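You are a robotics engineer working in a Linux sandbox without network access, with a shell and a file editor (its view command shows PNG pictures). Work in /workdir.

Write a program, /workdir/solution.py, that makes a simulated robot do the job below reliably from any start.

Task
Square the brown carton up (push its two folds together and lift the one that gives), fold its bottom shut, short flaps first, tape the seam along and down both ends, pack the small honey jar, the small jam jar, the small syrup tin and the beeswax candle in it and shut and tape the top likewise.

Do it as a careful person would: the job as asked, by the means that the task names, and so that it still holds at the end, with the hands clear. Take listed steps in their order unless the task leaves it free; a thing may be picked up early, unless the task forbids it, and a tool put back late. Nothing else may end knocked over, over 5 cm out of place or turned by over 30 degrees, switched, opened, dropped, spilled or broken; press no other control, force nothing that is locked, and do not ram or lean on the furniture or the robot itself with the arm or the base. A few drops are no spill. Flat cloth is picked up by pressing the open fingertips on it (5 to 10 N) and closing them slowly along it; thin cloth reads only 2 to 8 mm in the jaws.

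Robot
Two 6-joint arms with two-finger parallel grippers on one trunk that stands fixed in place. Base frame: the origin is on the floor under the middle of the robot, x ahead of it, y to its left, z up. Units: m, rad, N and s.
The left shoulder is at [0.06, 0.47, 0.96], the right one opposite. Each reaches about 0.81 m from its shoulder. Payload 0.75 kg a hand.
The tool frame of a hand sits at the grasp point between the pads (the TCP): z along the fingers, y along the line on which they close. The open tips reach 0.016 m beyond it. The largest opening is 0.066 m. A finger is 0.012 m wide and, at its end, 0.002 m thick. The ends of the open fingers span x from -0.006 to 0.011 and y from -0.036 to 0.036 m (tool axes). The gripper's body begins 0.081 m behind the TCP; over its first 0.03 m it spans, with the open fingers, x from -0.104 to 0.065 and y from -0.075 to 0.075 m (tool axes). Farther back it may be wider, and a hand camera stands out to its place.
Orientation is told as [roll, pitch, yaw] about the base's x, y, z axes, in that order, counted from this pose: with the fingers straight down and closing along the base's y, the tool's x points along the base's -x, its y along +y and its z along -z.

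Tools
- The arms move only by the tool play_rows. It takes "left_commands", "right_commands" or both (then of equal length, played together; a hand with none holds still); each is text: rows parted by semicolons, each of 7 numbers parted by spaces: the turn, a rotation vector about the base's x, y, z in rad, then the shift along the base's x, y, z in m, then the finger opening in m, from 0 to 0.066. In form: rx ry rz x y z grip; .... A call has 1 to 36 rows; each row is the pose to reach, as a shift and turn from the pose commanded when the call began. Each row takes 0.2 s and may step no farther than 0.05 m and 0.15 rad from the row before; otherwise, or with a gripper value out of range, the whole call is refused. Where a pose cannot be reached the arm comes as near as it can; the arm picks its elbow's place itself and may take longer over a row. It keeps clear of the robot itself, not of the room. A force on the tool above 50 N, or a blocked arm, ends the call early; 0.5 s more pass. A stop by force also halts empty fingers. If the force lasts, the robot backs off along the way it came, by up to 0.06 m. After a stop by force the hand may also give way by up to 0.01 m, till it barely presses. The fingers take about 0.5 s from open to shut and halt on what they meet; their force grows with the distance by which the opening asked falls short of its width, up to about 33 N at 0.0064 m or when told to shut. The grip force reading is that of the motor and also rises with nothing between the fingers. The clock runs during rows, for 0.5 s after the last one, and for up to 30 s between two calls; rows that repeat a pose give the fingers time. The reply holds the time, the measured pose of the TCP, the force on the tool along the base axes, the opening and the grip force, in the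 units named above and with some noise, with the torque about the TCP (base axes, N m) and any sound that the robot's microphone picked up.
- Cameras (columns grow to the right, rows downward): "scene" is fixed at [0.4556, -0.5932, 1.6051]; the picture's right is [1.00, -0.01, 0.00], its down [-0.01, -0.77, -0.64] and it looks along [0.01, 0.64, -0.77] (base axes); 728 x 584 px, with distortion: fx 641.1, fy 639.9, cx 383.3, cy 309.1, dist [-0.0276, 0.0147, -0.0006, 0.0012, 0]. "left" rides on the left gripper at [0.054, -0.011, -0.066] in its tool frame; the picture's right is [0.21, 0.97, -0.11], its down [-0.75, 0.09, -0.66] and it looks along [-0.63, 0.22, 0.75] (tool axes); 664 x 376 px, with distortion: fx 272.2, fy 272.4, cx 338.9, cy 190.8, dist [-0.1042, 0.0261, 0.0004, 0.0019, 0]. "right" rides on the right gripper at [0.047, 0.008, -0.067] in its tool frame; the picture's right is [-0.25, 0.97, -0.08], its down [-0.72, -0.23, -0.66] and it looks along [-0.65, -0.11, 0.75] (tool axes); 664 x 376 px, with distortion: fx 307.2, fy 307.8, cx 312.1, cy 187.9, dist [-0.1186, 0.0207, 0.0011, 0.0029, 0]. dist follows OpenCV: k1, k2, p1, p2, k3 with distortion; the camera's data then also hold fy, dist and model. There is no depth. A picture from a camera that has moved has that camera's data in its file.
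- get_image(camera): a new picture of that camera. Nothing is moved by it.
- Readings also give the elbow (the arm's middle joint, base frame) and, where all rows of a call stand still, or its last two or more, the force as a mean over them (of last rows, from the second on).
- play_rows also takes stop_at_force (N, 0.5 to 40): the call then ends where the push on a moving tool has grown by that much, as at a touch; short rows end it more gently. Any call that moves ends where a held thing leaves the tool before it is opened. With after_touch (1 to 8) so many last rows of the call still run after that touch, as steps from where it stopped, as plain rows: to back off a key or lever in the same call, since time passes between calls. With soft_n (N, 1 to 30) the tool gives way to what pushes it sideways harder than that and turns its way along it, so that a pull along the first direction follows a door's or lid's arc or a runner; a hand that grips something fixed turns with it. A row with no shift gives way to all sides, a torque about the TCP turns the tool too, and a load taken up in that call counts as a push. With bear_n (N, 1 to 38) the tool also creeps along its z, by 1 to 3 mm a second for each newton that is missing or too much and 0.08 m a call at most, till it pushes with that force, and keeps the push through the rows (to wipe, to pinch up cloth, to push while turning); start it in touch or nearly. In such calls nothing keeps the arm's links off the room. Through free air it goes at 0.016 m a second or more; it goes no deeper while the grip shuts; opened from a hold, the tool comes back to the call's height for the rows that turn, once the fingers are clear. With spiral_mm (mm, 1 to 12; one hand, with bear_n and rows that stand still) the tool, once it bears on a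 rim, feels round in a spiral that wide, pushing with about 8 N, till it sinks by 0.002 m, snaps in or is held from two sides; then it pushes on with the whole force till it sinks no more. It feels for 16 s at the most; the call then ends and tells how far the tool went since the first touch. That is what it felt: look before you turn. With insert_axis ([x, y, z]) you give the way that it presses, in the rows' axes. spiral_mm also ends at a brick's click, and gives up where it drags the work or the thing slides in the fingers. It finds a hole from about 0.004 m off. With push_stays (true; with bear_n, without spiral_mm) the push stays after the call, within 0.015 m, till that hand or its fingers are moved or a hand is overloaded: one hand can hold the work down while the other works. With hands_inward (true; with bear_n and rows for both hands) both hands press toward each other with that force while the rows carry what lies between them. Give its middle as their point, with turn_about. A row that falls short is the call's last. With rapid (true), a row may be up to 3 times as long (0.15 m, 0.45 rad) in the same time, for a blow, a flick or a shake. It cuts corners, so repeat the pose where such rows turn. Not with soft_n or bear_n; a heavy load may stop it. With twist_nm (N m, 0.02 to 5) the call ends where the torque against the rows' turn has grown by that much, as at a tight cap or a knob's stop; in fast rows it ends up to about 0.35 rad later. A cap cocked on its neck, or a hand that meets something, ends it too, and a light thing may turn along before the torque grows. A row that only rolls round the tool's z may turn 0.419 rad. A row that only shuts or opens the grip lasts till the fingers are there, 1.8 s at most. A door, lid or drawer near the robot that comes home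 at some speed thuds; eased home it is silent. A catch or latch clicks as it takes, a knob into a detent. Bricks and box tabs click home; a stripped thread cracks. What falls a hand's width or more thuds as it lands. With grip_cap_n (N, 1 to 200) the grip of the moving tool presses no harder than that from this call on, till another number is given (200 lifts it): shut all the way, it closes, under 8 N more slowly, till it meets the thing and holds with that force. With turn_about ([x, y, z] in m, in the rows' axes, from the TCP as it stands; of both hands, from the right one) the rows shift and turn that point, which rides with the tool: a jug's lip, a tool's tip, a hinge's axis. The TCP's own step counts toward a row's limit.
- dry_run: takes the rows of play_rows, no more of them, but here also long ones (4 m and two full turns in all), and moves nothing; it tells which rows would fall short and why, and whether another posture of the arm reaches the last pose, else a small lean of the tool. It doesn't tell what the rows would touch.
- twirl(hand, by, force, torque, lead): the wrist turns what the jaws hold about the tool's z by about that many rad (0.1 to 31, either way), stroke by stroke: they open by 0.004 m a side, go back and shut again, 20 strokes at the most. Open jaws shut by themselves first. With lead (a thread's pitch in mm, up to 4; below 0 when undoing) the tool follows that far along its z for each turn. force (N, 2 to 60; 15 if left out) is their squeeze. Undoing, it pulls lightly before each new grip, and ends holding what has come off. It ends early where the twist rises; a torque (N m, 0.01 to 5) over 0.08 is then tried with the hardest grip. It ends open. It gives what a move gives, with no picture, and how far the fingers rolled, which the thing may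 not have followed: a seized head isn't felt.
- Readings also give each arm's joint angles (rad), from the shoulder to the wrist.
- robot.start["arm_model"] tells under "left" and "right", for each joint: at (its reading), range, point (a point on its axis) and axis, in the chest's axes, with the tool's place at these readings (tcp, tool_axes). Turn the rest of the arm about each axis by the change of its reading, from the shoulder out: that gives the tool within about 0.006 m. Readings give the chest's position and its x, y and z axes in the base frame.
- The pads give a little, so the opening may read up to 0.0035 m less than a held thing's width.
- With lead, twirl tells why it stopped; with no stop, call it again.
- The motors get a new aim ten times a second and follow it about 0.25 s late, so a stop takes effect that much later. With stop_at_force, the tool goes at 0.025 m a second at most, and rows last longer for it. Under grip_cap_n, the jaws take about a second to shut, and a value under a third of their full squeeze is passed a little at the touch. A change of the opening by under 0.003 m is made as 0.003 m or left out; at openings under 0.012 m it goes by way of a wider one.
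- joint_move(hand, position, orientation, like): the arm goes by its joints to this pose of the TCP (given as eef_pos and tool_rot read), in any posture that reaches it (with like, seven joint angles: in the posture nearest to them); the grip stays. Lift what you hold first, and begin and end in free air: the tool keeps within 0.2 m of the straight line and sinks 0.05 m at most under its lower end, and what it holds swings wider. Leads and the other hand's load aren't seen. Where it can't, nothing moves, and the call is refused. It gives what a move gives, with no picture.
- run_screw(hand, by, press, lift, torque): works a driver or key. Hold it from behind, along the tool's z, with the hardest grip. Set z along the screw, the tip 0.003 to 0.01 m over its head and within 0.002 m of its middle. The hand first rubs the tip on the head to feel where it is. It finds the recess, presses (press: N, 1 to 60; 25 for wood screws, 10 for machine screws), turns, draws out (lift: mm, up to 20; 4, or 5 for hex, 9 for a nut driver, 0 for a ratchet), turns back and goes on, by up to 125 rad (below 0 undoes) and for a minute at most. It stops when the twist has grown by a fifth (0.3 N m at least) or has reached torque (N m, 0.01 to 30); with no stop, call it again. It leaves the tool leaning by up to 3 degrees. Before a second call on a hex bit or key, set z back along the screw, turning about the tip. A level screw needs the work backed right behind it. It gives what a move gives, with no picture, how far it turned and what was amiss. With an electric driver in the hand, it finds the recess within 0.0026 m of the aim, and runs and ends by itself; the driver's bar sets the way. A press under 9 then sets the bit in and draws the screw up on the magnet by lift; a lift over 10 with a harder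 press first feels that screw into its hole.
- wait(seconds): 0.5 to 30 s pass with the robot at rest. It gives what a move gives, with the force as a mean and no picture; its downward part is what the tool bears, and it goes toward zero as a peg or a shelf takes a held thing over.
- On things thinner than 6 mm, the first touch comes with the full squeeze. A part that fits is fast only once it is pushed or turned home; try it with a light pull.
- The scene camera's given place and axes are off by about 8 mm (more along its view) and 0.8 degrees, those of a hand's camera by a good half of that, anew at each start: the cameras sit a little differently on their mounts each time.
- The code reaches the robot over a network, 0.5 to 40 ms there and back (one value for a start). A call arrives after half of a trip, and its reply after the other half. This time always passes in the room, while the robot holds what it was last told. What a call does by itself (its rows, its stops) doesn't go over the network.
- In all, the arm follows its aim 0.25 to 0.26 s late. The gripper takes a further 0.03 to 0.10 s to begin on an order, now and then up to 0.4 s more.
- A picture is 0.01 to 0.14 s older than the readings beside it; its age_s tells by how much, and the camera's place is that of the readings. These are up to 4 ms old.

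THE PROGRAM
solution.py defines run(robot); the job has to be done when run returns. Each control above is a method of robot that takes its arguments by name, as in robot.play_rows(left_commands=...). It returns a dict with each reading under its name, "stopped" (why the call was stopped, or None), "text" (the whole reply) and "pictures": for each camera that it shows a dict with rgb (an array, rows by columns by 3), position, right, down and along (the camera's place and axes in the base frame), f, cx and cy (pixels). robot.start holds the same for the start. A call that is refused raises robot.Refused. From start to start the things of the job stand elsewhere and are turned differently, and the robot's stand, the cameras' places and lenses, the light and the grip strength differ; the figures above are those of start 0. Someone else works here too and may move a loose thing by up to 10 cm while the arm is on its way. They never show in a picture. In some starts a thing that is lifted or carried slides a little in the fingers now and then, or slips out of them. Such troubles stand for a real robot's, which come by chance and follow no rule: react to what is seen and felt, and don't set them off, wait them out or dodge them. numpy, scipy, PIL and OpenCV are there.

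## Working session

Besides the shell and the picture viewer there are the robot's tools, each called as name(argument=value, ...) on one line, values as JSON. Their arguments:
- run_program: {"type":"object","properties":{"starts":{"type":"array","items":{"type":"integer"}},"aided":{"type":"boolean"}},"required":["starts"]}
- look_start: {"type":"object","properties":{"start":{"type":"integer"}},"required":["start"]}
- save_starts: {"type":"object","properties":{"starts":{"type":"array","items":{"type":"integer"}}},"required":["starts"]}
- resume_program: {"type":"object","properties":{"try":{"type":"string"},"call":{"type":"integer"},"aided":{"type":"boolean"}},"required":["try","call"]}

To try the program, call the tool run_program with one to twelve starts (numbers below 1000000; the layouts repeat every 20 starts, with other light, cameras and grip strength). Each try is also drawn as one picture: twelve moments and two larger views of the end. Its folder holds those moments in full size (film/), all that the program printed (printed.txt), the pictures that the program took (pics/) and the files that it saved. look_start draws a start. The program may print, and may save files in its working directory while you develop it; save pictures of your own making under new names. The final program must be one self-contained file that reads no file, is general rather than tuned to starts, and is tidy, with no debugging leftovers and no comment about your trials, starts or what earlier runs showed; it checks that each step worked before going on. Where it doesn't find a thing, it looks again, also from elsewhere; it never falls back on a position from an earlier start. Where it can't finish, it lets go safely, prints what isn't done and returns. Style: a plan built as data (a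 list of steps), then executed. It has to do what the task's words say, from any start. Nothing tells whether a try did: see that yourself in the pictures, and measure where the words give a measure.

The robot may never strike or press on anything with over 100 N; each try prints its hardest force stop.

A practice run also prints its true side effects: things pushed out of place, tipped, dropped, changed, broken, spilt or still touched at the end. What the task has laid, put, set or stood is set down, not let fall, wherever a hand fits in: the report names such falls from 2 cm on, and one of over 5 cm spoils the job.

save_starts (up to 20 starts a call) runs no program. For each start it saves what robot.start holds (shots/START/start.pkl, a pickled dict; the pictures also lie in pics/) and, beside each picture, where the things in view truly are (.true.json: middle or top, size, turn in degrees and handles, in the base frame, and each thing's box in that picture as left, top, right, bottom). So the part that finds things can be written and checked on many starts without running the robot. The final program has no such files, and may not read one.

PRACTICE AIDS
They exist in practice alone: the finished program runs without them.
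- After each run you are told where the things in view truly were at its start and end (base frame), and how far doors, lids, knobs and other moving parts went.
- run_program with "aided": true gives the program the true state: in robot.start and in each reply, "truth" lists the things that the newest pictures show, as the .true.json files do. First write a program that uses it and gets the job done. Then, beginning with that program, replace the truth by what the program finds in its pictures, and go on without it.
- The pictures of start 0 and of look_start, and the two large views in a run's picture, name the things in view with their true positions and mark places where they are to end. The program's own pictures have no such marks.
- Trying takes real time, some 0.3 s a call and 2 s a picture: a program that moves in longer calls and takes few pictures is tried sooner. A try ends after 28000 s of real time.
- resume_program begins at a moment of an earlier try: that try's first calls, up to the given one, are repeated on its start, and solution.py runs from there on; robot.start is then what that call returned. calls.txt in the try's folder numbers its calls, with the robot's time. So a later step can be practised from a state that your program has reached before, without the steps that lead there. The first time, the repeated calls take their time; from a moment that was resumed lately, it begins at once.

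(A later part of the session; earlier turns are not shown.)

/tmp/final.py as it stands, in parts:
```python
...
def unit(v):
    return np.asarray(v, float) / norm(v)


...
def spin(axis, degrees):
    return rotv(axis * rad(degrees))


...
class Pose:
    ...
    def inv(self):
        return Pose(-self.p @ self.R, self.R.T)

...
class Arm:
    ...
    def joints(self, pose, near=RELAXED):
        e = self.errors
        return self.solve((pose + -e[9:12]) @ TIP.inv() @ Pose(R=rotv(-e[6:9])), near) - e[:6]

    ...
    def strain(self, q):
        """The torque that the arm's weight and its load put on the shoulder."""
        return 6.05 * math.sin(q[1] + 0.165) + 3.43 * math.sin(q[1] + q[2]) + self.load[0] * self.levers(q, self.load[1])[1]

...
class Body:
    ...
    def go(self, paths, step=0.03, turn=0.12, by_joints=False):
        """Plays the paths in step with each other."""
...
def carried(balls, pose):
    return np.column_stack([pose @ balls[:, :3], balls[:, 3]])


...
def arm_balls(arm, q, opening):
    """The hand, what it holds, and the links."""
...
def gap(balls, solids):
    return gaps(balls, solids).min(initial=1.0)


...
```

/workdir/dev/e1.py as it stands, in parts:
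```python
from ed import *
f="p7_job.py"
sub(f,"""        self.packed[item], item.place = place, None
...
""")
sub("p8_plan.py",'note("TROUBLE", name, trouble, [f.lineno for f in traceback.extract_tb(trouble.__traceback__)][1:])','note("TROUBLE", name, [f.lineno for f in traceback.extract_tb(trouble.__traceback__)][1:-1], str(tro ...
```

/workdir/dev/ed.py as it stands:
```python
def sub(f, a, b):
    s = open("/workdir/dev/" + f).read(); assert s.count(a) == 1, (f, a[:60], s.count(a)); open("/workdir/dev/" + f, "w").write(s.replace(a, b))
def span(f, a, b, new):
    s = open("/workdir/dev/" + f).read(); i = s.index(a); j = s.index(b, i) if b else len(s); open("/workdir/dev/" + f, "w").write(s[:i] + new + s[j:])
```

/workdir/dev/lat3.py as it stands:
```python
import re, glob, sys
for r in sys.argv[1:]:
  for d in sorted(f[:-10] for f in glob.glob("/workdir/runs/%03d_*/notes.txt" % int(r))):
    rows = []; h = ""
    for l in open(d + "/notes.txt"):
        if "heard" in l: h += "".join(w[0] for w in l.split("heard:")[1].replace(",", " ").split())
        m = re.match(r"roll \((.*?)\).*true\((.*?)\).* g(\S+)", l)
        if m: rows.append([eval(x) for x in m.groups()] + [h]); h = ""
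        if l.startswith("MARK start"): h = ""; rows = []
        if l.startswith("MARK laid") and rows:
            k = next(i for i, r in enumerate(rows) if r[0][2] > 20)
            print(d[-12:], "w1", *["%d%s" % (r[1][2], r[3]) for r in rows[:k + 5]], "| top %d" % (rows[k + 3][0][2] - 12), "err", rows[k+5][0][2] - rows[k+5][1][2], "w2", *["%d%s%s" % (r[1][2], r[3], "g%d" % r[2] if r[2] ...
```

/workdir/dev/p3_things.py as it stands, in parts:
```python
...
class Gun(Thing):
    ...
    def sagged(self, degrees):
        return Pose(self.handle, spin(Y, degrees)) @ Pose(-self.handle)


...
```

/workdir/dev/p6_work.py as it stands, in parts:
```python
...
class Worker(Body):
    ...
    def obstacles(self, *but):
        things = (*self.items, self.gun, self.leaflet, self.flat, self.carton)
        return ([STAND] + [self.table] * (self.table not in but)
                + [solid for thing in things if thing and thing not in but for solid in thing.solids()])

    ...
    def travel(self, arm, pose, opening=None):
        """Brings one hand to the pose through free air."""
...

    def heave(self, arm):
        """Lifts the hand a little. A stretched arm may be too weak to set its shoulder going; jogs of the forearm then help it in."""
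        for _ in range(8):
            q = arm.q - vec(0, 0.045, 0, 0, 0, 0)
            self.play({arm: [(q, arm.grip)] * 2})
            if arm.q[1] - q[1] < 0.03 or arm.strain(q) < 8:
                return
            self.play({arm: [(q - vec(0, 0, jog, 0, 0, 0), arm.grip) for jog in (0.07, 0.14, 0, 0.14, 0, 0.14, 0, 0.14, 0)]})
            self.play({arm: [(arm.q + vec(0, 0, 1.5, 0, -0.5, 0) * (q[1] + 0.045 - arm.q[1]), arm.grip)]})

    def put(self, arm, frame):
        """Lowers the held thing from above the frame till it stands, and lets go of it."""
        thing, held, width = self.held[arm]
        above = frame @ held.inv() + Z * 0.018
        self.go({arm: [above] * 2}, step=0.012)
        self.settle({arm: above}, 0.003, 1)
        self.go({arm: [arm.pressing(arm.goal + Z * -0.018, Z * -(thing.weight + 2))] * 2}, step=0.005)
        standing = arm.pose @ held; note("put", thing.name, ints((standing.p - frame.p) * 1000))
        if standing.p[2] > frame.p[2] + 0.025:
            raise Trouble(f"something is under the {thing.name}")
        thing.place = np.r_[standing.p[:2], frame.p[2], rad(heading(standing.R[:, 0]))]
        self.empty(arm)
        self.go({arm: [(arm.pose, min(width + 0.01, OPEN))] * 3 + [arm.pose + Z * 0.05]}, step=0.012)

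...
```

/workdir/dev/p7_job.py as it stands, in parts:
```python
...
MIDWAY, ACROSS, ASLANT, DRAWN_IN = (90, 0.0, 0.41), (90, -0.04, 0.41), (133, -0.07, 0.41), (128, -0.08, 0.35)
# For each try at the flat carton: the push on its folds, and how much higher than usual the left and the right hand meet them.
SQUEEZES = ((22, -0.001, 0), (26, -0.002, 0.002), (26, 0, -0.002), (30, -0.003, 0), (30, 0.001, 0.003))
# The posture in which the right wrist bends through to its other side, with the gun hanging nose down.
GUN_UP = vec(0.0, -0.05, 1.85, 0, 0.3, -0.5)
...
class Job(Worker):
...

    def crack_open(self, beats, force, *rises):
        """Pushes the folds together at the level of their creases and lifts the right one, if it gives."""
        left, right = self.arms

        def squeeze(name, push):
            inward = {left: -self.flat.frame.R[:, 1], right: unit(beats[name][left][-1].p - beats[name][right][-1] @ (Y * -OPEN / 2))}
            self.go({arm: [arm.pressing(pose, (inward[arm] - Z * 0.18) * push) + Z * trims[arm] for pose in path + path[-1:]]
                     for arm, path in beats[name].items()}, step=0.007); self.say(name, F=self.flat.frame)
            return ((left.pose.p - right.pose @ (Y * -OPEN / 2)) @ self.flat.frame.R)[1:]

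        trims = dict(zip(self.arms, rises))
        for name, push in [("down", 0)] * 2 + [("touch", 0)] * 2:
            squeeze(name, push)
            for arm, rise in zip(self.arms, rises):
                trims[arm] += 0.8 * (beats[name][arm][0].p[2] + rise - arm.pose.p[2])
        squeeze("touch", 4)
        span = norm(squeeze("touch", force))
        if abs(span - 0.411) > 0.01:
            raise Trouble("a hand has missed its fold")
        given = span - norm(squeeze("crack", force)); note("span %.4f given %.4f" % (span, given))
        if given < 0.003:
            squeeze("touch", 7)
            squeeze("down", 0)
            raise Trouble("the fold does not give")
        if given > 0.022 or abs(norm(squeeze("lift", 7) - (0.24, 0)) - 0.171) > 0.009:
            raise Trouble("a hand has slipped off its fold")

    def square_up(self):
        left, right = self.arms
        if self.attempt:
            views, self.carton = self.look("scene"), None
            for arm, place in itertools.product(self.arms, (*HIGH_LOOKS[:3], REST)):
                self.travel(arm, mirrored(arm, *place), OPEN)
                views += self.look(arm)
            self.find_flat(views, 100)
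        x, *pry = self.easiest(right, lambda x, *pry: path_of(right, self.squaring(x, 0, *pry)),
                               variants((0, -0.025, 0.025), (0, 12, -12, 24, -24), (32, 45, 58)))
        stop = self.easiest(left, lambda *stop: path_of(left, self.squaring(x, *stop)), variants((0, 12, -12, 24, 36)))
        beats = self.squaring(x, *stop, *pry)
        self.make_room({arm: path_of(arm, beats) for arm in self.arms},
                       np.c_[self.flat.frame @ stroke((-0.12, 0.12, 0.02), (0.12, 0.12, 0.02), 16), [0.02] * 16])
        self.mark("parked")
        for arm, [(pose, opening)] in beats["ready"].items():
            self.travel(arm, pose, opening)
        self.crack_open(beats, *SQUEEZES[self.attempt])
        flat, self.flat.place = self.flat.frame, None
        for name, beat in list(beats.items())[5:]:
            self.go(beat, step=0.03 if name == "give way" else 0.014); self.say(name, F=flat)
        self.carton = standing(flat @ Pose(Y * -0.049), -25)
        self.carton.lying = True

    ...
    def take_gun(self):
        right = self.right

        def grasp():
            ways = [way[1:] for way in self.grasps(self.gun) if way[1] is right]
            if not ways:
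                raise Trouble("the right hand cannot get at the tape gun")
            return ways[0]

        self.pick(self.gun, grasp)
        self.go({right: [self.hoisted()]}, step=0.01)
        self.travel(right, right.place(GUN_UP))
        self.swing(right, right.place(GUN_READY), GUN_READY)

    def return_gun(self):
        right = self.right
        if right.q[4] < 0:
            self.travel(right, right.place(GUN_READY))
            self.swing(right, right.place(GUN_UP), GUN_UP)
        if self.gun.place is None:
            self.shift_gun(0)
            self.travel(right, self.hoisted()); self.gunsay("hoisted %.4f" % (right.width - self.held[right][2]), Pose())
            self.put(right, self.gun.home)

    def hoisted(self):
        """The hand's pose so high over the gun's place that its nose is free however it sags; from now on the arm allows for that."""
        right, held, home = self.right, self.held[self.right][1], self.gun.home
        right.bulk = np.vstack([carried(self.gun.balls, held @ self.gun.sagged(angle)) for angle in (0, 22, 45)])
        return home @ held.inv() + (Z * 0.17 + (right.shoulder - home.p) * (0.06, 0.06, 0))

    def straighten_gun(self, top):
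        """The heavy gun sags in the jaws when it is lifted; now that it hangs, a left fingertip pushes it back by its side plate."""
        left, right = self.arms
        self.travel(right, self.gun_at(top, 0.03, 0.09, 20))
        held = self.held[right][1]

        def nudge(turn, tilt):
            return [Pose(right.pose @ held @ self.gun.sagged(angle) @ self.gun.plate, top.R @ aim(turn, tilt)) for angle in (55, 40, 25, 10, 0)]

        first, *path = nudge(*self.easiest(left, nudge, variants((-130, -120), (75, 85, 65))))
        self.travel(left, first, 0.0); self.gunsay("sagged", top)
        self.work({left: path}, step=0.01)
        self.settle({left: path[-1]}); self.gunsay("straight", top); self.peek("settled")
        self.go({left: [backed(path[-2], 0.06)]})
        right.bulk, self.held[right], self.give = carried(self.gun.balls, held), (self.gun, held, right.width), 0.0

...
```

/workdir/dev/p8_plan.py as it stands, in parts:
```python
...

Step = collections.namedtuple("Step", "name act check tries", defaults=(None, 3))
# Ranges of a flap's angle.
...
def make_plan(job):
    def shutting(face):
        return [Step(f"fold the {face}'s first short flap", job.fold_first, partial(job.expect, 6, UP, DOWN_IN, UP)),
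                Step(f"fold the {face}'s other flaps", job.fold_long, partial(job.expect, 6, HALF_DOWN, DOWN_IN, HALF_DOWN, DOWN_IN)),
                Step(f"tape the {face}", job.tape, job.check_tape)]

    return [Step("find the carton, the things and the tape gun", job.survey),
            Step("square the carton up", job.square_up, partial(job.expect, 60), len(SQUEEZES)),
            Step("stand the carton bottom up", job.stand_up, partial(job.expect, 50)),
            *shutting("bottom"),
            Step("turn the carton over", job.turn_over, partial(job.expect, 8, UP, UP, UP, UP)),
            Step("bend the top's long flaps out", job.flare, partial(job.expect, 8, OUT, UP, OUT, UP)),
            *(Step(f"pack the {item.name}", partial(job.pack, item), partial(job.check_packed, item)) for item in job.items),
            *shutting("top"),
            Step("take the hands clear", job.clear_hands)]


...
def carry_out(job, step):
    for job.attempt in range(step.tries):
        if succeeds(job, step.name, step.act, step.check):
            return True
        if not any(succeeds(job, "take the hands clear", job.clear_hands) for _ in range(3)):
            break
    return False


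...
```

```bash
cd /workdir/dev; sed -n '/^class Thing/,/^def make_things/p' p3_things.py; sed -n '/^def make_things/,/^class Votes/p' p3_things.py; cat mj.py | head -80; cat m4; cat all.sh
```

```text
class Thing:
    """Something that stands on the table. Probes (colour, weight, points) find it; its parts' edges place it exactly."""

    least_score = 0.6

    def __init__(self, name, probes, parts=(), yaws=(0,), rim=None):
        self.name, self.probes, self.parts, self.yaws, self.rim = name, probes, parts, yaws, rim
        self.place = self.home = None

    @property
    def frame(self):
        return table_frame(self.place)

    def solids(self):
        return [] if self.place is None else [part.solid(self.frame) for part in self.parts]


class Leaflet(Thing):
    """The leaning board; its place is the middle of its lower edge."""

    def solids(self):
        return [] if self.place is None else [Solid(self.frame @ Pose(R=spin(Y, 36)) @ Pose((0.05, 0, 0.165)), (0.05, 0.22, 0.165))]


class Item(Thing):
    """Something to pack. Its first part is its body; the rim is that of the part which shows most from above."""

    weight, vantages = 1.3, [Pose(Z * -0.08)]

    def __init__(self, name, colour, top_weight, parts, yaws=(0,), rim=0):
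        probes = [(colour, 0.4, ring(0.018, 0.03)), (colour, top_weight, ring(0.014, 0.062)), (colour, -0.3, ring(0.045, 0.03))]
        super().__init__(name, probes, parts, yaws, parts[rim])
        size, self.height = parts[0].size, parts[-1].high
        self.is_round, self.least_score = len(size) == 1, 0.48 if top_weight < 0 else 0.66
        self.balls = vec(*((side * (size[0] - size[-1]) * 0.6, 0, z, size[-1] / 2)
                           for side in (-1, 1) for z in (size[-1] / 2, self.height - size[-1] / 2)))

    def grips(self):
        """Ways to hold it: the fingertips' pose in its frame, its width there, and a cost."""
        turns = range(0, 360, 15 if self.is_round else 90)
        return [(Pose(Z * (self.rim.high - 0.01), aim(turn, tilt, roll)) @ TIP, self.parts[0].size[0 if turn % 180 else -1],
                 abs(tilt - 15) / 100 + roll / 1000 + 0.1 * (turn % 180 and not self.is_round))
                for turn in turns for tilt in (5, 15, 22, 30, 42) for roll in (0, 180)]


class Gun(Thing):
    """The tape gun; x runs from the handle to the nose, z is up as it lies."""

    weight, vantages = 4.4, [Pose((tilt / 700, 0, -0.08), spin(Y, tilt)) for tilt in (28, 21, 14, 0)]
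    is_round, handle, roller, plate = False, vec(-0.05, -0.0168, 0.029), vec(0.1415, -0.0505, 0.029), vec(0.1, -0.03, 0)
    balls = vec(*((x, -0.0168, 0.029, 0.018) for x in np.linspace(-0.14, -0.04, 5)), *np.c_[ring(0.027, 0.029, 0.037, 0.0095, 6), [0.03] * 6],
                (0.105, -0.03, 0.029, 0.029), (0.1415, -0.0505, 0.015, 0.014), (0.1415, -0.0505, 0.042, 0.014))

    def __init__(self):
        super().__init__(
            "tape gun",
            [("red", 0.35, ring(0.026, 0.055, 0.037, 0.0095)), ("yellow", 0.3, ring(0.045, 0.055, 0.037, 0.0095)),
             ("red", 0.35, stroke((-0.145, -0.0168, 0.03), (-0.04, -0.0168, 0.03)))],
            [Part((0.12, 0.022), 0.013, 0.045, -0.0935, -0.0168), Part((0.106,), 0.005, 0.053, 0.037, 0.0095),
             Part((0.073,), 0.053, 0.054, 0.037, 0.0095), Part((0.075, 0.07), 0, 0.056, 0.116, -0.03, shows=False)],
            range(0, 360, 5))

    def grips(self):
        """Jaws that stand askew turn it as they shut, which is the less welcome once it has been used."""
        return [(Pose(self.handle, aim(turn, 0, 180)) @ TIP, 0.022, abs(turn) / (5 if self.home else 20)) for turn in (0, 6, -6, 11, -11)]

    def rolling(self, y, z, lean):
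        """Its frame, nose down, when the roller's axis is at (y, z) and the handle leads along y by the lean."""
        return Pose((0, y, z), spin(-X, lean) @ np.column_stack([-Z, -Y, -X])) @ Pose(-self.roller)

    def sagged(self, degrees):
        return Pose(self.handle, spin(Y, degrees)) @ Pose(-self.handle)


def make_things():
def make_things():
    honey = Item("honey jar", "yellow", -0.3, [Part((0.052,), 0.001, 0.054), Part((0.049,), 0.060, 0.068)], rim=1)
    jam = Item("jam jar", "red", -0.3, [Part((0.052,), 0.001, 0.048), Part((0.049,), 0.054, 0.062)], rim=1)
    tin = Item("syrup tin", "green", 0.2, [Part((0.052, 0.036), 0.001, 0.062), Part((0.02,), 0.066, 0.071)], range(0, 180, 10))
    candle = Item("candle", "yellow", 0.2, [Part((0.0448,), 0.001, 0.055)])
    leaflet = Leaflet("leaflet", [("white", 1.0, stroke((0.015, -0.2, 0.01), (0.015, 0.2, 0.01), 40)),
                                  ("white", -1.0, stroke((-0.012, -0.2, 0.0), (-0.012, 0.2, 0.0), 40)),
                                  ("white", -0.3, stroke((0.01, -0.225, 0.01), (0.01, 0.225, 0.01), 2))], yaws=range(-60, 61, 3))
    return (honey, jam, tin, candle), Gun(), leaflet


class Votes:
"""ideal mock of the job on true layouts: mj.py 'step step' layouts"""
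import warnings; warnings.simplefilter("ignore")
exec(open("/workdir/dev/lm.py").read())
class Mock:
    class Refused(Exception): pass
    def boot(s): s.now = dict(s.start); s.arms = {h: Arm(h, s.start) for h in HANDS}; s.t = 0
    def play_rows(s, **k):
        for h, a in s.arms.items():
            if h + "_commands" in k:
                rows = k[h + "_commands"].split(";"); real = getattr(s.j, h); q = real.q_sent.copy(); P = real.chain(q); q[[0, 3, 5]] *= -a.side; w = float(rows[-1].split()[6])
                s.now.update({h + "_eef_pos": list(P.p), h + "_tool_rot": list(Rotation.from_matrix(P.R @ DOWN.T).as_euler("xyz")), h + "_joint angles": list(np.insert(q, 2, 0)), h + "_grip_width": max(w, s.j.between.get(h, 0))})
        s.t += 0.5 + 0.2 * len(rows); s.now["clock"] = s.t; s.now["text"] = "heard: rip snap"
        return dict(s.now)
    def joint_move(s, hand, **k): return s.play_rows(**{hand + "_commands": "0 0 0 0 0 0 %f" % s.now[hand + "_grip_width"]})
    def wait(s, seconds): return dict(s.now)
class MJ(Job):
    def look(s, *e): return []
    def find_again(s, *a): return True
    def track(s, *a, **k): return True
    def say(s, *a, **k): pass
    peek = gunsay = gauge = say
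    def mark(s, *a): pass
    def pick(s, th, choose):
        def c():
            r = choose(); s.between[r[0].name] = r[2]; return r
        p = th.place.copy(); r = super().pick(th, c); s.log.append(th.name[:3] + ints(p[:2] * 100)); return r
    def put(s, arm, frame, *a, **k):
        super().put(arm, frame, *a, **k); s.between[arm.name] = 0; s.log[-1] += ints(frame.p[:2] * 100)
if os.path.exists("/workdir/dev/mj_extra.py"): exec(open("/workdir/dev/mj_extra.py").read())
def mock(n, steps):
    r = Mock(); j = layout(n, MJ, r); r.boot(); r.j = j; j.between = {}; j.log = []; t = time.time()
    try:
        for a in j.arms: j.swing(a, mirrored(a, *REST))
        for name, step in zip(TAGS, make_plan(j)):
            if name in steps: step.act()
        print("    packing -", ",".join("%s%.0f" % (k, v * 1000) for k, v in NEAR.items())); NEAR.clear(); print(n, "ok %.0fs/%.0fs" % (r.t, time.time() - t), *j.log, flush=True)
    except Trouble as e: print(n, name, e, ["%s:%d" % (f.name, f.lineno) for f in traceback.extract_tb(e.__traceback__) if "p7" in f.filename or "p6" in f.filename or "p8" in f.filename], *j.log, flush=True)
    return j
if __name__ == "__main__" and len(sys.argv) > 1 and sys.argv[0].endswith("mj.py"):
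    for n in map(int, sys.argv[2:] or range(20)): mock(n, sys.argv[1].split())
#!/bin/bash
/workdir/dev/m3 | sed 's/ dragd//g; s/ ([0-9]*,-\?[0-9]*,[0-9]*)[lr]//g'
ALL="square_up stand_up fold_first fold_long tape turn_over flare pack:a:0 pack:b:1 pack:c:2 pack:d:3 fold_first:top fold_long:top tape:top clear"
```

```bash
cd /workdir/dev; cat > hv.py <<'E'
import glob,re,math,sys
rows=[]
for f in sorted(glob.glob('/workdir/runs/1[0-9][0-9]_*/trace.txt')):
    if int(f.split('/')[-2][:3])<int(sys.argv[1]): continue
    for a in 'LR':
        L=[l.split() for l in open(f) if l[0]==a]
        w=[float(l[-1][1:].split('/')[0]) for l in L]; F=[float(l[-1].split('/')[1]) for l in L]
        q=[[int(x)/100 for x in l[4][2:-1].split(',')] for l in L]; p=[[int(x) for x in l[2][1:-1].split(',')] for l in L]
        for i in range(1,len(L)-1):
            if F[i]>15 and F[i-1]<10 and w[i]>0.02:
                k=i+1
                while k<len(L) and math.dist(p[k],p[i])<55 and F[k]>15: k+=1
                s=6.05*math.sin(q[i][1]+.165)+3.43*math.sin(q[i][1]+q[i][2]); r=math.hypot(p[i][0]-60,abs(p[i][1])-470 if (p[i][1]>0)==(a=='L') else abs(p[i][1])+470)
                rows.append((round(s,2),f.split('/')[-2],a,round(w[i],3),int(r),round(math.degrees(math.pi-q[i][1]-q[i][2]-q[i][4])),k-i-1))
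for r in sorted(rows)[-32:]: print(*r)
print(len(rows))
E
python3 hv.py 102
```

```text
7.66 103_start405 L 0.035 583 20 1
7.66 104_start518 R 0.022 501 0 1
7.68 102_start403 R 0.023 499 0 1
7.7 102_start405 L 0.036 584 20 1
7.75 104_start508 L 0.051 591 20 2
7.77 102_start403 R 0.051 600 24 2
7.81 102_start403 L 0.052 526 -4 2
7.81 104_start518 L 0.051 622 24 2
7.86 103_start419 L 0.05 608 27 2
7.88 103_start412 L 0.051 618 21 2
7.9 103_start412 L 0.051 615 29 1
7.93 103_start405 L 0.036 594 18 2
8.05 103_start412 L 0.044 601 24 2
8.21 103_start411 R 0.051 590 14 2
8.21 104_start500 R 0.022 535 2 1
8.23 103_start412 R 0.022 531 0 1
8.26 103_start412 R 0.022 532 1 1
8.32 104_start515 R 0.035 609 15 2
8.47 102_start400 R 0.022 552 1 1
8.5 102_start403 R 0.051 654 30 1
8.51 102_start400 R 0.022 554 1 1
8.51 104_start500 R 0.022 552 1 1
8.55 104_start515 L 0.05 663 22 2
8.64 104_start517 L 0.044 633 21 2
8.71 104_start508 L 0.052 604 9 1
8.82 104_start516 R 0.051 706 41 2
8.84 104_start513 R 0.05 623 13 8
8.87 104_start513 R 0.05 625 13 25
8.91 104_start513 R 0.05 627 13 25
9.01 102_start406 R 0.051 685 30 2
9.05 103_start412 L 0.042 716 38 1
9.2 103_start412 R 0.051 623 9 2
238
```

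```bash
cd /workdir; grep MARK runs/104_start513/notes.txt | tail -4; cat dev/mkx; cat dev/mkd; cat dev/mkf; cat dev/m3; cat dev/mj_extra.py; cat dev/lm.py
```

```text
MARK turn_over call 223 t=476.0
MARK flare call 231 t=491.8
MARK put call 256 t=538.2
MARK pack:a:0 call 262 t=545.8
#!/bin/bash
# mkx file.py : dev solution = parts + harness + experiment file
cd /workdir/dev; cat p[0-9]_*.py dj.py "$@" > ../solution.py; python3 -m py_compile ../solution.py; date
#!/bin/bash
# mkd [last step] : dev solution with the harness
cd /workdir/dev; (cat p[0-9]_*.py dj.py; echo "def run(robot): dev_run(robot, \"${1:-clear}\")") > ../solution.py; python3 -m py_compile ../solution.py; date
#!/usr/bin/env python3
"""the final build: the parts without the notes; mkf [target]"""
import glob, re, sys
s = "".join(open(f).read() for f in sorted(glob.glob("/workdir/dev/p[0-9]_*.py")))
D = r"(?:self\.(?:say|mark|peek|gunsay)|note|note_score)\("
s = re.sub(r"(?m)^ *(?:else: )?" + D + r".*\n", "", s)
s = re.sub(r"(?m); " + D + r".*$", "", s)
open(sys.argv[1] if len(sys.argv) > 1 else "/workdir/solution.py", "w").write(s)
compile(s, "final", "exec"); print(s.count("\n"), "lines; longest", sorted(map(len, s.split("\n")))[-5:])
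#!/bin/bash
cd /workdir/dev; . ./all.sh; (V=1 python3 mj.py "$ALL" $(seq 0 9) > /tmp/a.txt 2>&1 & V=1 python3 mj.py "$ALL" $(seq 10 19) > /tmp/b.txt 2>&1; wait); cat /tmp/a.txt /tmp/b.txt | awk '/^    packing/{p=p" "$3 substr($4,1,1)} /^[0-9A-Z]/{if($2=="ok")printf "%s:%s; ",$1,p; else print "\n"substr($0,1,170),p; p=""}'
LOG = []
def note(*a):
    if a[0] == "easiest" and os.environ.get("V"): print("   ", *a[1:])
def _p(s, arm, *a):
    s.between[arm.name] = 0.0024; Job.pinch(s, arm, *a); s.between[arm.name] = 0
MJ.pinch = _p
def _c(s, *a):
    keep = Arm.pressing; Arm.pressing = lambda arm, pose, *a: pose
    try: Job.crack_open(s, *a)
    finally: Arm.pressing = keep
MJ.crack_open = _c
MJ.roller_over = lambda s, top: vec(0, -0.131, 0.012)
NEAR = {}
def _play(s, rows):
    who = [f.name for f in traceback.extract_stack() if "p7" in f.filename][-2:]; who = (who[0] if who[-1] in ("work", "roll") else who[-1]) + ("T" if s.packed else "")
    for arm, R in rows.items():
        B = np.vstack([arm_balls(arm, q, w) for q, w in R[::2] + R[-1:]])
        for name, solids, lim in (("leaf", s.leaflet.solids(), 0.015), ("stand", [STAND], 0.01)) + tuple((t.name[:3], t.solids(), 0.002) for t in (*s.items, s.gun) if who[:4] not in ("pack", "make", "take", "retu")):
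            g = gap(B, solids)
            if g < lim: NEAR[who + ":" + name] = min(NEAR.get(who + ":" + name, 1), g)
        if who.startswith(("run_wall", "lay_tape")) and arm is s.right:
            g = gap(B, [s.table])
            if g < 0.012: NEAR[who + ":table"] = min(NEAR.get(who + ":table", 1), g)
    Body.play(s, rows)
MJ.play = _play
"""offline job on a true layout"""
exec(open("/workdir/dev/w.py").read())
LAY = pickle.load(open("/workdir/dev/lay.pkl", "rb"))
EDGE = {0: (334, -30, 9), 1: (245, -51, -2), 2: (212, -60, -6), 3: (281, 7, 13), 4: (236, -8, 8), 5: (243, -116, -9), 6: (280, 11, 10), 7: (222, -71, -1), 8: (286, -35, -4), 9: (238, -55, -7), 14: (250, -50, 0), 16: (250, -50, 0)}
def layout(n, cls=None, robot=None):
    r = robot or State(); r.start = pickle.load(open(f"/workdir/shots/{n}/start.pkl", "rb")); j = (cls or Job)(r); T = LAY[n]; F = flat_frame(T); j.level = z = F.p[2]
    j.flat.place = np.r_[F.p, rad(heading(F.R[:, 0]))]
    for th in (*j.items, j.gun):
        t = [t for k, t in T.items() if th.name in k][0]; th.place = np.r_[t["centre"][:2], z, rad(t["yaw"])]
    t = T.get("carton leaflet", dict(centre=[0.84, 0, 0], yaw=-69) if n == 0 else dict(centre=[0.8, 0, 0], yaw=-90)); j.leaflet.place = np.r_[(np.array(t["centre"]) - spin(Z, t["yaw"] + 90) @ X * 0.103)[:2], z, rad(t["yaw"] + 90)]
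    if n in EDGE: x, y, a = EDGE[n]; j.table = Solid(Pose((x / 1e3, y / 1e3, z - 0.4), spin(Z, a)) @ Pose(X * 0.35), (0.35, 0.6, 0.4))
    else: j.table = state(list(records(rdir(53, 100 + n) + "/marks.pkl"))[-1]["state"]).table; j.table.pose.p[2] = z - 0.4
    g = lattice(np.arange(0.14, 0.92, 0.015), np.arange(-0.78, 0.78, 0.015), [z]).reshape(-1, 3); j.spots = g[(j.table.distance(g - Z * 0.1) < -0.055)]
    return j
```

```bash
cd /workdir/dev; cat > hv2.py <<'E'
import glob,re,math,sys
rows=[]
for f in sorted(glob.glob('/workdir/runs/1[0-9][0-9]_*/trace.txt')):
    if int(f.split('/')[-2][:3])<int(sys.argv[1]): continue
    for a in 'LR':
        L=[l.split() for l in open(f) if l[0]==a]
        w=[float(l[-1][1:].split('/')[0]) for l in L]; F=[float(l[-1].split('/')[1]) for l in L]
        q=[[int(x)/100 for x in l[4][2:-1].split(',')] for l in L]; p=[[int(x) for x in l[2][1:-1].split(',')] for l in L]
        for i in range(1,len(L)-2):
            if F[i]>15 and F[i-1]<10 and w[i]>0.02:
                s=6.05*math.sin(q[i][1]+.165)+3.43*math.sin(q[i][1]+q[i][2]); r=math.hypot(p[i][0]-60,abs(p[i][1])-470 if (p[i][1]>0)==(a=='L') else abs(p[i][1])+470)
                rows.append((w[i]<0.03,round(s,2),f.split('/')[-2],a,round(w[i],3),int(r),L[i+1][3],L[i+1][5],L[i+1][6],L[i+2][3],L[i+2][6]))
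for r in [r for r in sorted(rows) if r[0]][-24::2]+[r for r in rows if r[0] and '513' in r[2]]+[r for r in sorted(rows) if not r[0]][-22:]: print(*r[1:])
E
python3 hv2.py 102
```

```text
6.24 104_start507 R 0.022 414 (-2,-1,-6) (0,1,0,0,-1,0) F(12,1,-9) (2,-1,-2) F(1,0,-10)
6.87 104_start516 R 0.022 450 (-3,-2,-8) (0,2,0,0,-1,-1) F(8,1,-10) (1,-2,-3) F(1,0,-10)
6.91 104_start516 R 0.022 450 (-2,-1,-5) (0,1,0,0,0,1) F(6,1,-10) (2,0,-4) F(0,0,-10)
7.41 104_start518 R 0.022 486 (-3,1,-4) (0,0,1,0,-1,0) F(11,-2,-9) (2,1,-4) F(2,0,-11)
7.51 104_start515 R 0.022 485 (-3,-2,-5) (0,1,0,0,1,0) F(2,0,-9) (0,-1,-4) F(0,0,-10)
7.53 102_start406 R 0.022 492 (-2,-2,-5) (0,1,1,0,-1,0) F(13,4,-10) (1,0,-2) F(1,0,-10)
7.59 102_start403 R 0.022 494 (1,0,-4) (0,1,-1,0,0,0) F(-2,-1,-10) (1,-1,-4) F(0,0,-11)
7.6 104_start515 R 0.022 489 (-1,-1,-7) (0,1,0,0,-1,0) F(13,-1,-9) (1,0,-6) F(-1,0,-10)
7.66 104_start518 R 0.022 501 (-2,1,-7) (0,1,0,0,0,0) F(5,-1,-9) (2,-1,-5) F(0,1,-9)
8.21 104_start500 R 0.022 535 (-1,0,-4) (0,1,0,0,-1,0) F(17,2,-7) (2,1,-4) F(0,0,-10)
8.26 103_start412 R 0.022 532 (-3,1,-8) (0,1,0,0,0,0) F(9,-2,-9) (0,0,-5) F(0,0,-10)
8.51 102_start400 R 0.022 554 (-2,0,-8) (0,1,0,0,-1,0) F(14,2,-8) (0,-1,-4) F(1,0,-10)
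5.92 104_start513 R 0.022 389 (-3,-1,-6) (0,1,0,0,0,0) F(8,0,-10) (1,-2,-2) F(0,0,-10)
7.75 104_start508 L 0.051 591 (0,0,-3) (0,1,0,0,-1,0) F(5,0,-6) (1,0,-3) F(6,-1,-6)
7.77 102_start403 R 0.051 600 (-1,3,-5) (0,1,-1,0,1,1) F(-2,-1,-8) (-1,3,-5) F(-2,0,-8)
7.81 102_start403 L 0.052 526 (-2,2,-5) (0,0,1,0,-1,0) F(14,-7,-6) (-2,2,-5) F(13,-6,-8)
7.81 104_start518 L 0.051 622 (1,-1,-5) (0,1,-1,1,0,-1) F(-1,1,-6) (1,-1,-5) F(0,0,-6)
7.86 103_start419 L 0.05 608 (0,1,-4) (0,1,-1,-1,0,1) F(3,-2,-8) (0,1,-4) F(3,-1,-8)
7.88 103_start412 L 0.051 618 (-1,-1,-8) (0,2,-1,0,0,-1) F(1,0,-9) (-1,-1,-8) F(2,0,-10)
7.9 103_start412 L 0.051 615 (-1,1,-8) (0,2,0,0,0,0) F(0,0,-10) (0,1,-4) F(-12,4,0)
7.93 103_start405 L 0.036 594 (1,0,-3) (0,1,-1,0,0,-1) F(-1,0,-7) (1,0,-3) F(1,-1,-8)
8.05 103_start412 L 0.044 601 (1,-1,-2) (0,1,-1,-1,0,1) F(3,0,-5) (1,-1,-2) F(3,0,-6)
8.21 103_start411 R 0.051 590 (0,1,-9) (0,2,-1,1,1,0) F(4,1,-8) (0,1,-8) F(4,1,-8)
8.32 104_start515 R 0.035 609 (0,-1,-2) (0,0,0,0,0,0) F(1,0,-6) (0,-1,-2) F(1,1,-7)
8.5 102_start403 R 0.051 654 (-1,0,-5) (0,1,-1,0,1,0) F(10,5,-6) (-1,-1,-1) F(2,0,2)
8.55 104_start515 L 0.05 663 (-3,0,-10) (0,1,0,0,0,-1) F(0,0,-7) (-3,0,-10) F(2,-1,-7)
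8.64 104_start517 L 0.044 633 (3,0,-3) (0,2,-2,0,0,0) F(-2,0,-6) (3,0,-3) F(-1,0,-6)
8.71 104_start508 L 0.052 604 (0,0,-4) (0,1,0,0,0,0) F(-2,1,-6) (-1,0,-3) F(2,0,1)
8.82 104_start516 R 0.051 706 (0,0,-9) (0,2,-2,0,1,0) F(-3,-1,-7) (0,0,-9) F(-2,-1,-7)
8.84 104_start513 R 0.05 623 (-6,-1,-28) (0,5,0,0,-1,0) F(22,3,-13) (-5,1,-26) F(29,5,-12)
8.87 104_start513 R 0.05 625 (-7,0,-28) (0,4,0,1,-1,0) F(11,1,-14) (-5,2,-25) F(30,4,-11)
8.91 104_start513 R 0.05 627 (-6,1,-27) (0,4,0,0,-1,0) F(9,1,-14) (-7,1,-28) F(33,4,-11)
9.01 102_start406 R 0.051 685 (-3,-2,-12) (0,2,0,-1,0,0) F(-1,0,-8) (-3,-1,-12) F(0,-1,-8)
9.05 103_start412 L 0.042 716 (-4,1,-10) (0,1,1,0,0,0) F(1,1,-7) (0,1,-5) F(10,-2,-7)
9.2 103_start412 R 0.051 623 (-2,-2,-10) (0,2,-1,0,0,0) F(2,0,-8) (-2,-2,-9) F(3,1,-9)
```

```bash
cd /workdir/dev; cat ed.py; cat > /tmp/e.py <<'E'
from ed import *
span("p6_work.py", "    def heave(self, arm):", "    def put(self, arm, frame):", '''    def heave(self, arm):
        """Lifts the hand a little. Where the stretched arm proves too weak for that, it draws the thing in over the table."""
        def room(pose):
            return min(gap(arm_balls(arm, arm.joints(pose), arm.width), self.obstacles(self.table)), 0.008)

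        pose, bearable = arm.pose, math.inf
        for _ in range(8):
            self.go({arm: [pose + Z * 0.03]})
            if arm.pose.p[2] < pose.p[2] + 0.018:
                bearable = max(arm.strain(arm.q) - 1, 8.3)
            if arm.strain(arm.q) < bearable:
                return
            inward = unit((arm.shoulder - pose.p) * (1, 1, 0)) * 0.02
            pose = max((pose + spin(Z, turn) @ inward for turn in (0, 30, -30, 60, -60, 90, -90)), key=room)

''')
sub("p7_job.py", '''        self.go({right: [self.hoisted()]}, step=0.01)''', '''        self.go({right: [self.hoisted(right.goal + Z * -0.03)]}, step=0.01)''')
sub("p7_job.py", '''            self.travel(right, self.hoisted());''', '''            self.travel(right, self.hoisted(self.gun.home @ self.held[right][1].inv()));''')
span("p7_job.py", "    def hoisted(self):", "    def straighten_gun", '''    def hoisted(self, pose):
        """The hand's pose so high over this one that the gun's nose is free however it sags; from now on the arm allows for that."""
        right, held = self.right, self.held[self.right][1]
        right.bulk = np.vstack([carried(self.gun.balls, held @ self.gun.sagged(angle)) for angle in (0, 22, 45)])
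        return pose + (Z * 0.17 + (right.shoulder - pose.p) * (0.065, 0.065, 0))

''')
sub("p7_job.py", '''# For each try at the flat carton: the push on its folds, and how much higher than usual the left and the right hand meet them.
SQUEEZES = ((22, -0.001, 0), (26, -0.002, 0.002), (26, 0, -0.002), (30, -0.003, 0), (30, 0.001, 0.003))
''', '')
sub("p7_job.py", "def crack_open(self, beats, force, *rises):", "def crack_open(self, beats, force=22, rises=(-0.001, 0)):")
sub("p7_job.py", "self.crack_open(beats, *SQUEEZES[self.attempt])", "self.crack_open(beats)")
sub("p8_plan.py", '''Step = collections.namedtuple("Step", "name act check tries", defaults=(None, 3))''', '''Step = collections.namedtuple("Step", "name act check", defaults=(None,))
TRIES = 5''')
sub("p8_plan.py", ", len(SQUEEZES))", ")")
sub("p8_plan.py", "range(step.tries)", "range(TRIES)")
E
PYTHONPATH=. python3 /tmp/e.py; ./mkd pack:b:1; cd ..; python3 dev/lat3.py 104 2>/dev/null | cut -c1-200 || (cd dev; python3 lat3.py 104); grep ^tape runs/104_start51[08]/notes.txt
```

```text
def sub(f, a, b):
    s = open("/workdir/dev/" + f).read(); assert s.count(a) == 1, (f, a[:60], s.count(a)); open("/workdir/dev/" + f, "w").write(s.replace(a, b))
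def span(f, a, b, new):
    s = open("/workdir/dev/" + f).read(); i = s.index(a); j = s.index(b, i) if b else len(s); open("/workdir/dev/" + f, "w").write(s[:i] + new + s[j:])
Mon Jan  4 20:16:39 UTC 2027
104_start500 w1 -55 -60 -58 -57 -54 -53r -37r -19r 8 11 30 11r 10rr 11rrrr 10 | top -2 err 3 w2 -10r -21g-4 -22g-8 -20g-12 -15g-14 -13g-16 -14rg-17 -30rg-19 -50rg-19 60sg-17
104_start500 w1 -49 -56rsr -47 -27 -8sr 32 11r 11rr 12rrrr 12r | top -2 err 2 w2 -8 -18g-2 -16g-4 -18g-7 -18g-9 -18g-12 -18g-14 -18g-16 -18rg-18 -30rg-19 -48rg-20 61sg-15
104_start503 w1 -42r -31r -14r 9r 34 11 12rr 11rrrr 10 | top -2 err 0 w2 -5r -9 -10r -24r -44r 68s
104_start503 w1 -48r -36r -21 -20 -8r 32 12r 12rr 13rrrr 13r | top -2 err -2 w2 -4 -10 -14r -26r -46r 69s
104_start504 w1 -45 -45r -34r -18r 7 36 12r 12rr 12rrrr 11r | top -4 err -1 w2 -5 -8 -9rg-1 -28rg-1 -49rg-1 67sg-1
104_start504 w1 -48r -37 -38r -25 -9r 32 12r 12rr 12rrrr 13r | top -3 err -2 w2 -5 -10 -13rg-1 -27rg-1 -45rg-1 69sg-1
104_start507 w1 -54r -50 -49 -37r -16r 26 10r 10rr 10rrrr 10r | top 0 err -1 w2 -7 -19rg-1 -34rg-4 -55rg-6 61sg-6
104_start507 w1 -49r -45 -45 -32r -15r 28 11r 11rr 11rrrr 11r | top 0 err -2 w2 -6 -11r -26r -48r 66s
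104_start508 w1 -45r -35r -18r 5 10 32 10r 11rr 11rrrr 10 | top -2 err 1 w2 -7r -11g-1 -15rg-3 -31g-6 -33g-9 -33g-10 -31g-13 -50rg-15 63sg-14
104_start508 w1 -48r -35r -20r 6 10r 34 12 12rr 12rrrr 13r | top -2 err 1 w2 -8 -11 -16rg-1 -29rg-2 -54rg-4 68sg-4
104_start510 w1 -58 -57 -57 -57 -55 -56 -41r -25r 17r 32 11r 11rr 11rrrr 11r | top -2 err 2 w2 -3 -26g-5 -22g-10 -22g-14 -15g-17 -12g-17 -12rg-19 -32rg-20 -47rg-20 59sg-14
104_start510 w1 -69 -70r -54r -32sr -13r 28 12r 12rr 13rrrr 12r | top -4 err 10 w2 -17g-3 -38g-10 -36g-16 -29srg-19 -36g-19 -40rg-21 -52srg-21 52sg-14
104_start510 w1 -52 -58r -51 -34sr -13r 31 12r 12rr 12rrrr 12r | top -2 err 1 w2 -5 -26g-4 -26g-8 -20g-11 -21g-13 -16g-15 -18rg-18 -31rg-18 -45rg-19 58sg-13
104_start513 w1 -48r -38r -22 -24 -10r 25 10r 10rr 11rrrr 11r | top -3 err -1 w2 -4 -12r -26r -47r 65s
104_start515 w1 -41r -34r -17r 5 13r 36 11 11rr 11rrrr 10 | top -2 err 0 w2 -7 -12 -12rg-1 -29rg-1 -47g-1 -51rg-2 63sg-2
104_start515 w1 -45r -41r -23 -24 -10r 36 11r 11rr 12rrrr 12r | top -2 err -1 w2 -7 -12r -27 -31rg-1 -57g-2 -59srg-5 63sg-5
104_start516 w1 -55r -42 -43 -31r -16r 22 11r 12rr 12rrrr 11r | top -4 err 1 w2 -8 -13r -31r -48r 66s
104_start516 w1 -45r -34r -15r 5 11r 35 12 12rr 12rrrr 13r | top -2 err -2 w2 -4 -10 -11r -26r -50r 68s
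104_start517 w1 -42r -27 -27 -13r 11 36 11r 10rr 11rrrr 11r | top -1 err -2 w2 -5 -9r -27r -47r 68s
104_start517 w1 -43r -34r -18r 5 11 34 12r 12rr 12rrrr 12r | top -1 err -2 w2 -5 -10r -26r -46r 68s
104_start518 w1 -49r -39 -40r -25 -12r 32 11r 11rr 11rrrr 10 | top -1 err 0 w2 -7 -12 -18g-2 -16g-5 -16g-7 -14g-9 -15rg-11 -31rg-14 -47rg-16 63sg-13
104_start518 w1 -50r -41 -40r -30r -15r 32 12r 12rr 12rrrr 12r | top -2 err 0 w2 -8 -15r -32 -34g-1 -43g-4 -58srg-8 63sg-8
104_start518 w1 -52r -40 -45 -31r -11r 31 12r 12rr 12rrrr 12r | top -2 err 2 w2 -9 -14 -22g-1 -25g-6 -35rg-8 -50rg-11 62sg-11
runs/104_start510/notes.txt:tape ######################### aim 0.0035
runs/104_start510/notes.txt:tape #####################..## aim 0.0046
runs/104_start510/notes.txt:tape ######################### aim 0.0041
runs/104_start518/notes.txt:tape ######################### aim 0.0050
runs/104_start518/notes.txt:tape #######################.. aim 0.0040
runs/104_start518/notes.txt:tape ######################### aim 0.0031
```

resume_program(try="104_start513", call=262, aided=true)

```text
start 513: the program ran to its end; ended at 688 s after 90 calls; force stops 2, the hardest at 60 N; side effects: none; picture: runs/105_start513/film.png
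truly, at the start (base frame, m): brown carton middle [0.444, 0.042, 0.735], turned -107.0 degrees; small honey jar middle [0.374, -0.336, 0.767], turned 171.0 degrees; brown carton inside top [0.402, 0.055, 0.821], turned -107.0 degrees; small jam jar middle [0.673, -0.358, 0.764], turned -95.0 degrees; small syrup tin middle [0.667, 0.221, 0.768], turned -142.0 degrees; beeswax candle middle [0.449, 0.247, 0.763], turned 96.0 degrees; brown carton back bottom flap middle [0.305, -0.094, 0.745], turned to 0.0 degrees (shut 90.0, open 0.0); brown carton back wall middle [0.395, -0.121, 0.745], turned to 178.0 degrees (shut 90.0, open 0.0); brown carton left bottom flap middle [0.368, 0.101, 0.742], turned to 0.0 degrees (shut 90.0, open 0.0); brown carton front bottom flap middle [0.355, 0.069, 0.735], turned to 0.0 degrees (shut 90.0, open 0.0); brown carton left wall middle [0.455, 0.075, 0.742], turned to 2.0 degrees (shut 90.0, open 0.0); brown carton back top flap middle [0.485, -0.148, 0.745], turned to 0.0 degrees (shut 90.0, open 0.0); brown carton left top flap middle [0.541, 0.049, 0.742], turned to 0.0 degrees (shut 90.0, open 0.0); brown carton front top flap middle [0.534, 0.014, 0.735], turned to 0.0 degrees (shut 90.0, open 0.0)
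truly, at the end (base frame, m): brown carton middle [0.5, -0.056, 0.785], turned -90.0 degrees; small honey jar middle [0.453, -0.134, 0.774], turned 35.0 degrees; brown carton inside top [0.413, -0.057, 0.741], turned -90.0 degrees; small jam jar middle [0.38, -0.115, 0.771], turned 102.0 degrees; small syrup tin middle [0.667, 0.221, 0.768], turned -142.0 degrees; beeswax candle middle [0.492, 0.373, 0.763], turned 96.0 degrees; brown carton left top flap middle [0.412, 0.062, 0.875], turned to -0.0 degrees (shut 90.0, open 0.0); brown carton right top flap middle [0.414, -0.181, 0.875], turned to 0.1 degrees (shut 90.0, open 0.0); brown carton back top flap middle [0.32, -0.063, 0.879], turned to -8.0 degrees (shut 90.0, open 0.0); brown carton left wall middle [0.412, 0.062, 0.785], turned to 87.9 degrees (shut 90.0, open 0.0); brown carton right wall middle [0.414, -0.182, 0.785], turned to 87.9 degrees (shut 90.0, open 0.0); brown carton back wall middle [0.326, -0.063, 0.785], turned to 92.1 degrees (shut 90.0, open 0.0); brown carton front top flap middle [0.508, -0.056, 0.878], turned to -11.1 degrees (shut 90.0, open 0.0); brown carton left bottom flap middle [0.414, 0.019, 0.739], turned to 89.8 degrees (shut 90.0, open 0.0); brown carton right bottom flap middle [0.412, -0.138, 0.738], turned to 89.8 degrees (shut 90.0, open 0.0); brown carton back bottom flap middle [0.369, -0.063, 0.735], turned to 90.1 degrees (shut 90.0, open 0.0)
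truly, parts that move: brown carton back bottom flap turns from 90 (shut) to 0 (open) degrees: 0 at the start, -1.6 to 90.3 on the way, 90.1 at the end; brown carton back wall turns from 90 (shut) to 0 (open) degrees: 178 at the start, 84.6 to 178 on the way, 92.1 at the end; brown carton left bottom flap turns from 90 (shut) to 0 (open) degrees: 0 at the start, 0 to 144.1 on the way, 89.8 at the end; brown carton front bottom flap turns from 90 (shut) to 0 (open) degrees: 0 at the start, -1.5 to 90.3 on the way, 90.1 at the end; brown carton left wall turns from 90 (shut) to 0 (open) degrees: 2 at the start, 2 to 95.4 on the way, 87.9 at the end; brown carton back top flap turns from 90 (shut) to 0 (open) degrees: 0 at the start, -12.1 to 4.8 on the way, -8 at the end; brown carton left top flap turns from 90 (shut) to 0 (open) degrees: 0 at the start, 0 to 0 on the way, -0 at the end; brown carton front top flap turns from 90 (shut) to 0 (open) degrees: 0 at the start, -11.1 to 8.1 on the way, -11.1 at the end
resumed 104_start513 pack:a:0 0.0002
Could not pack the jam jar: the move was stopped in row 2 (right hand): the force on the tool passed its limit at 50 N (the readings are from after the stop); the commanded pose is now the measured one
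Could not pack the jam jar: the move was stopped in row 8 (right hand): the force on the tool passed its limit at 60 N (the readings are from after the stop); the commanded pose is now the measured one
reached pack:b:1
```

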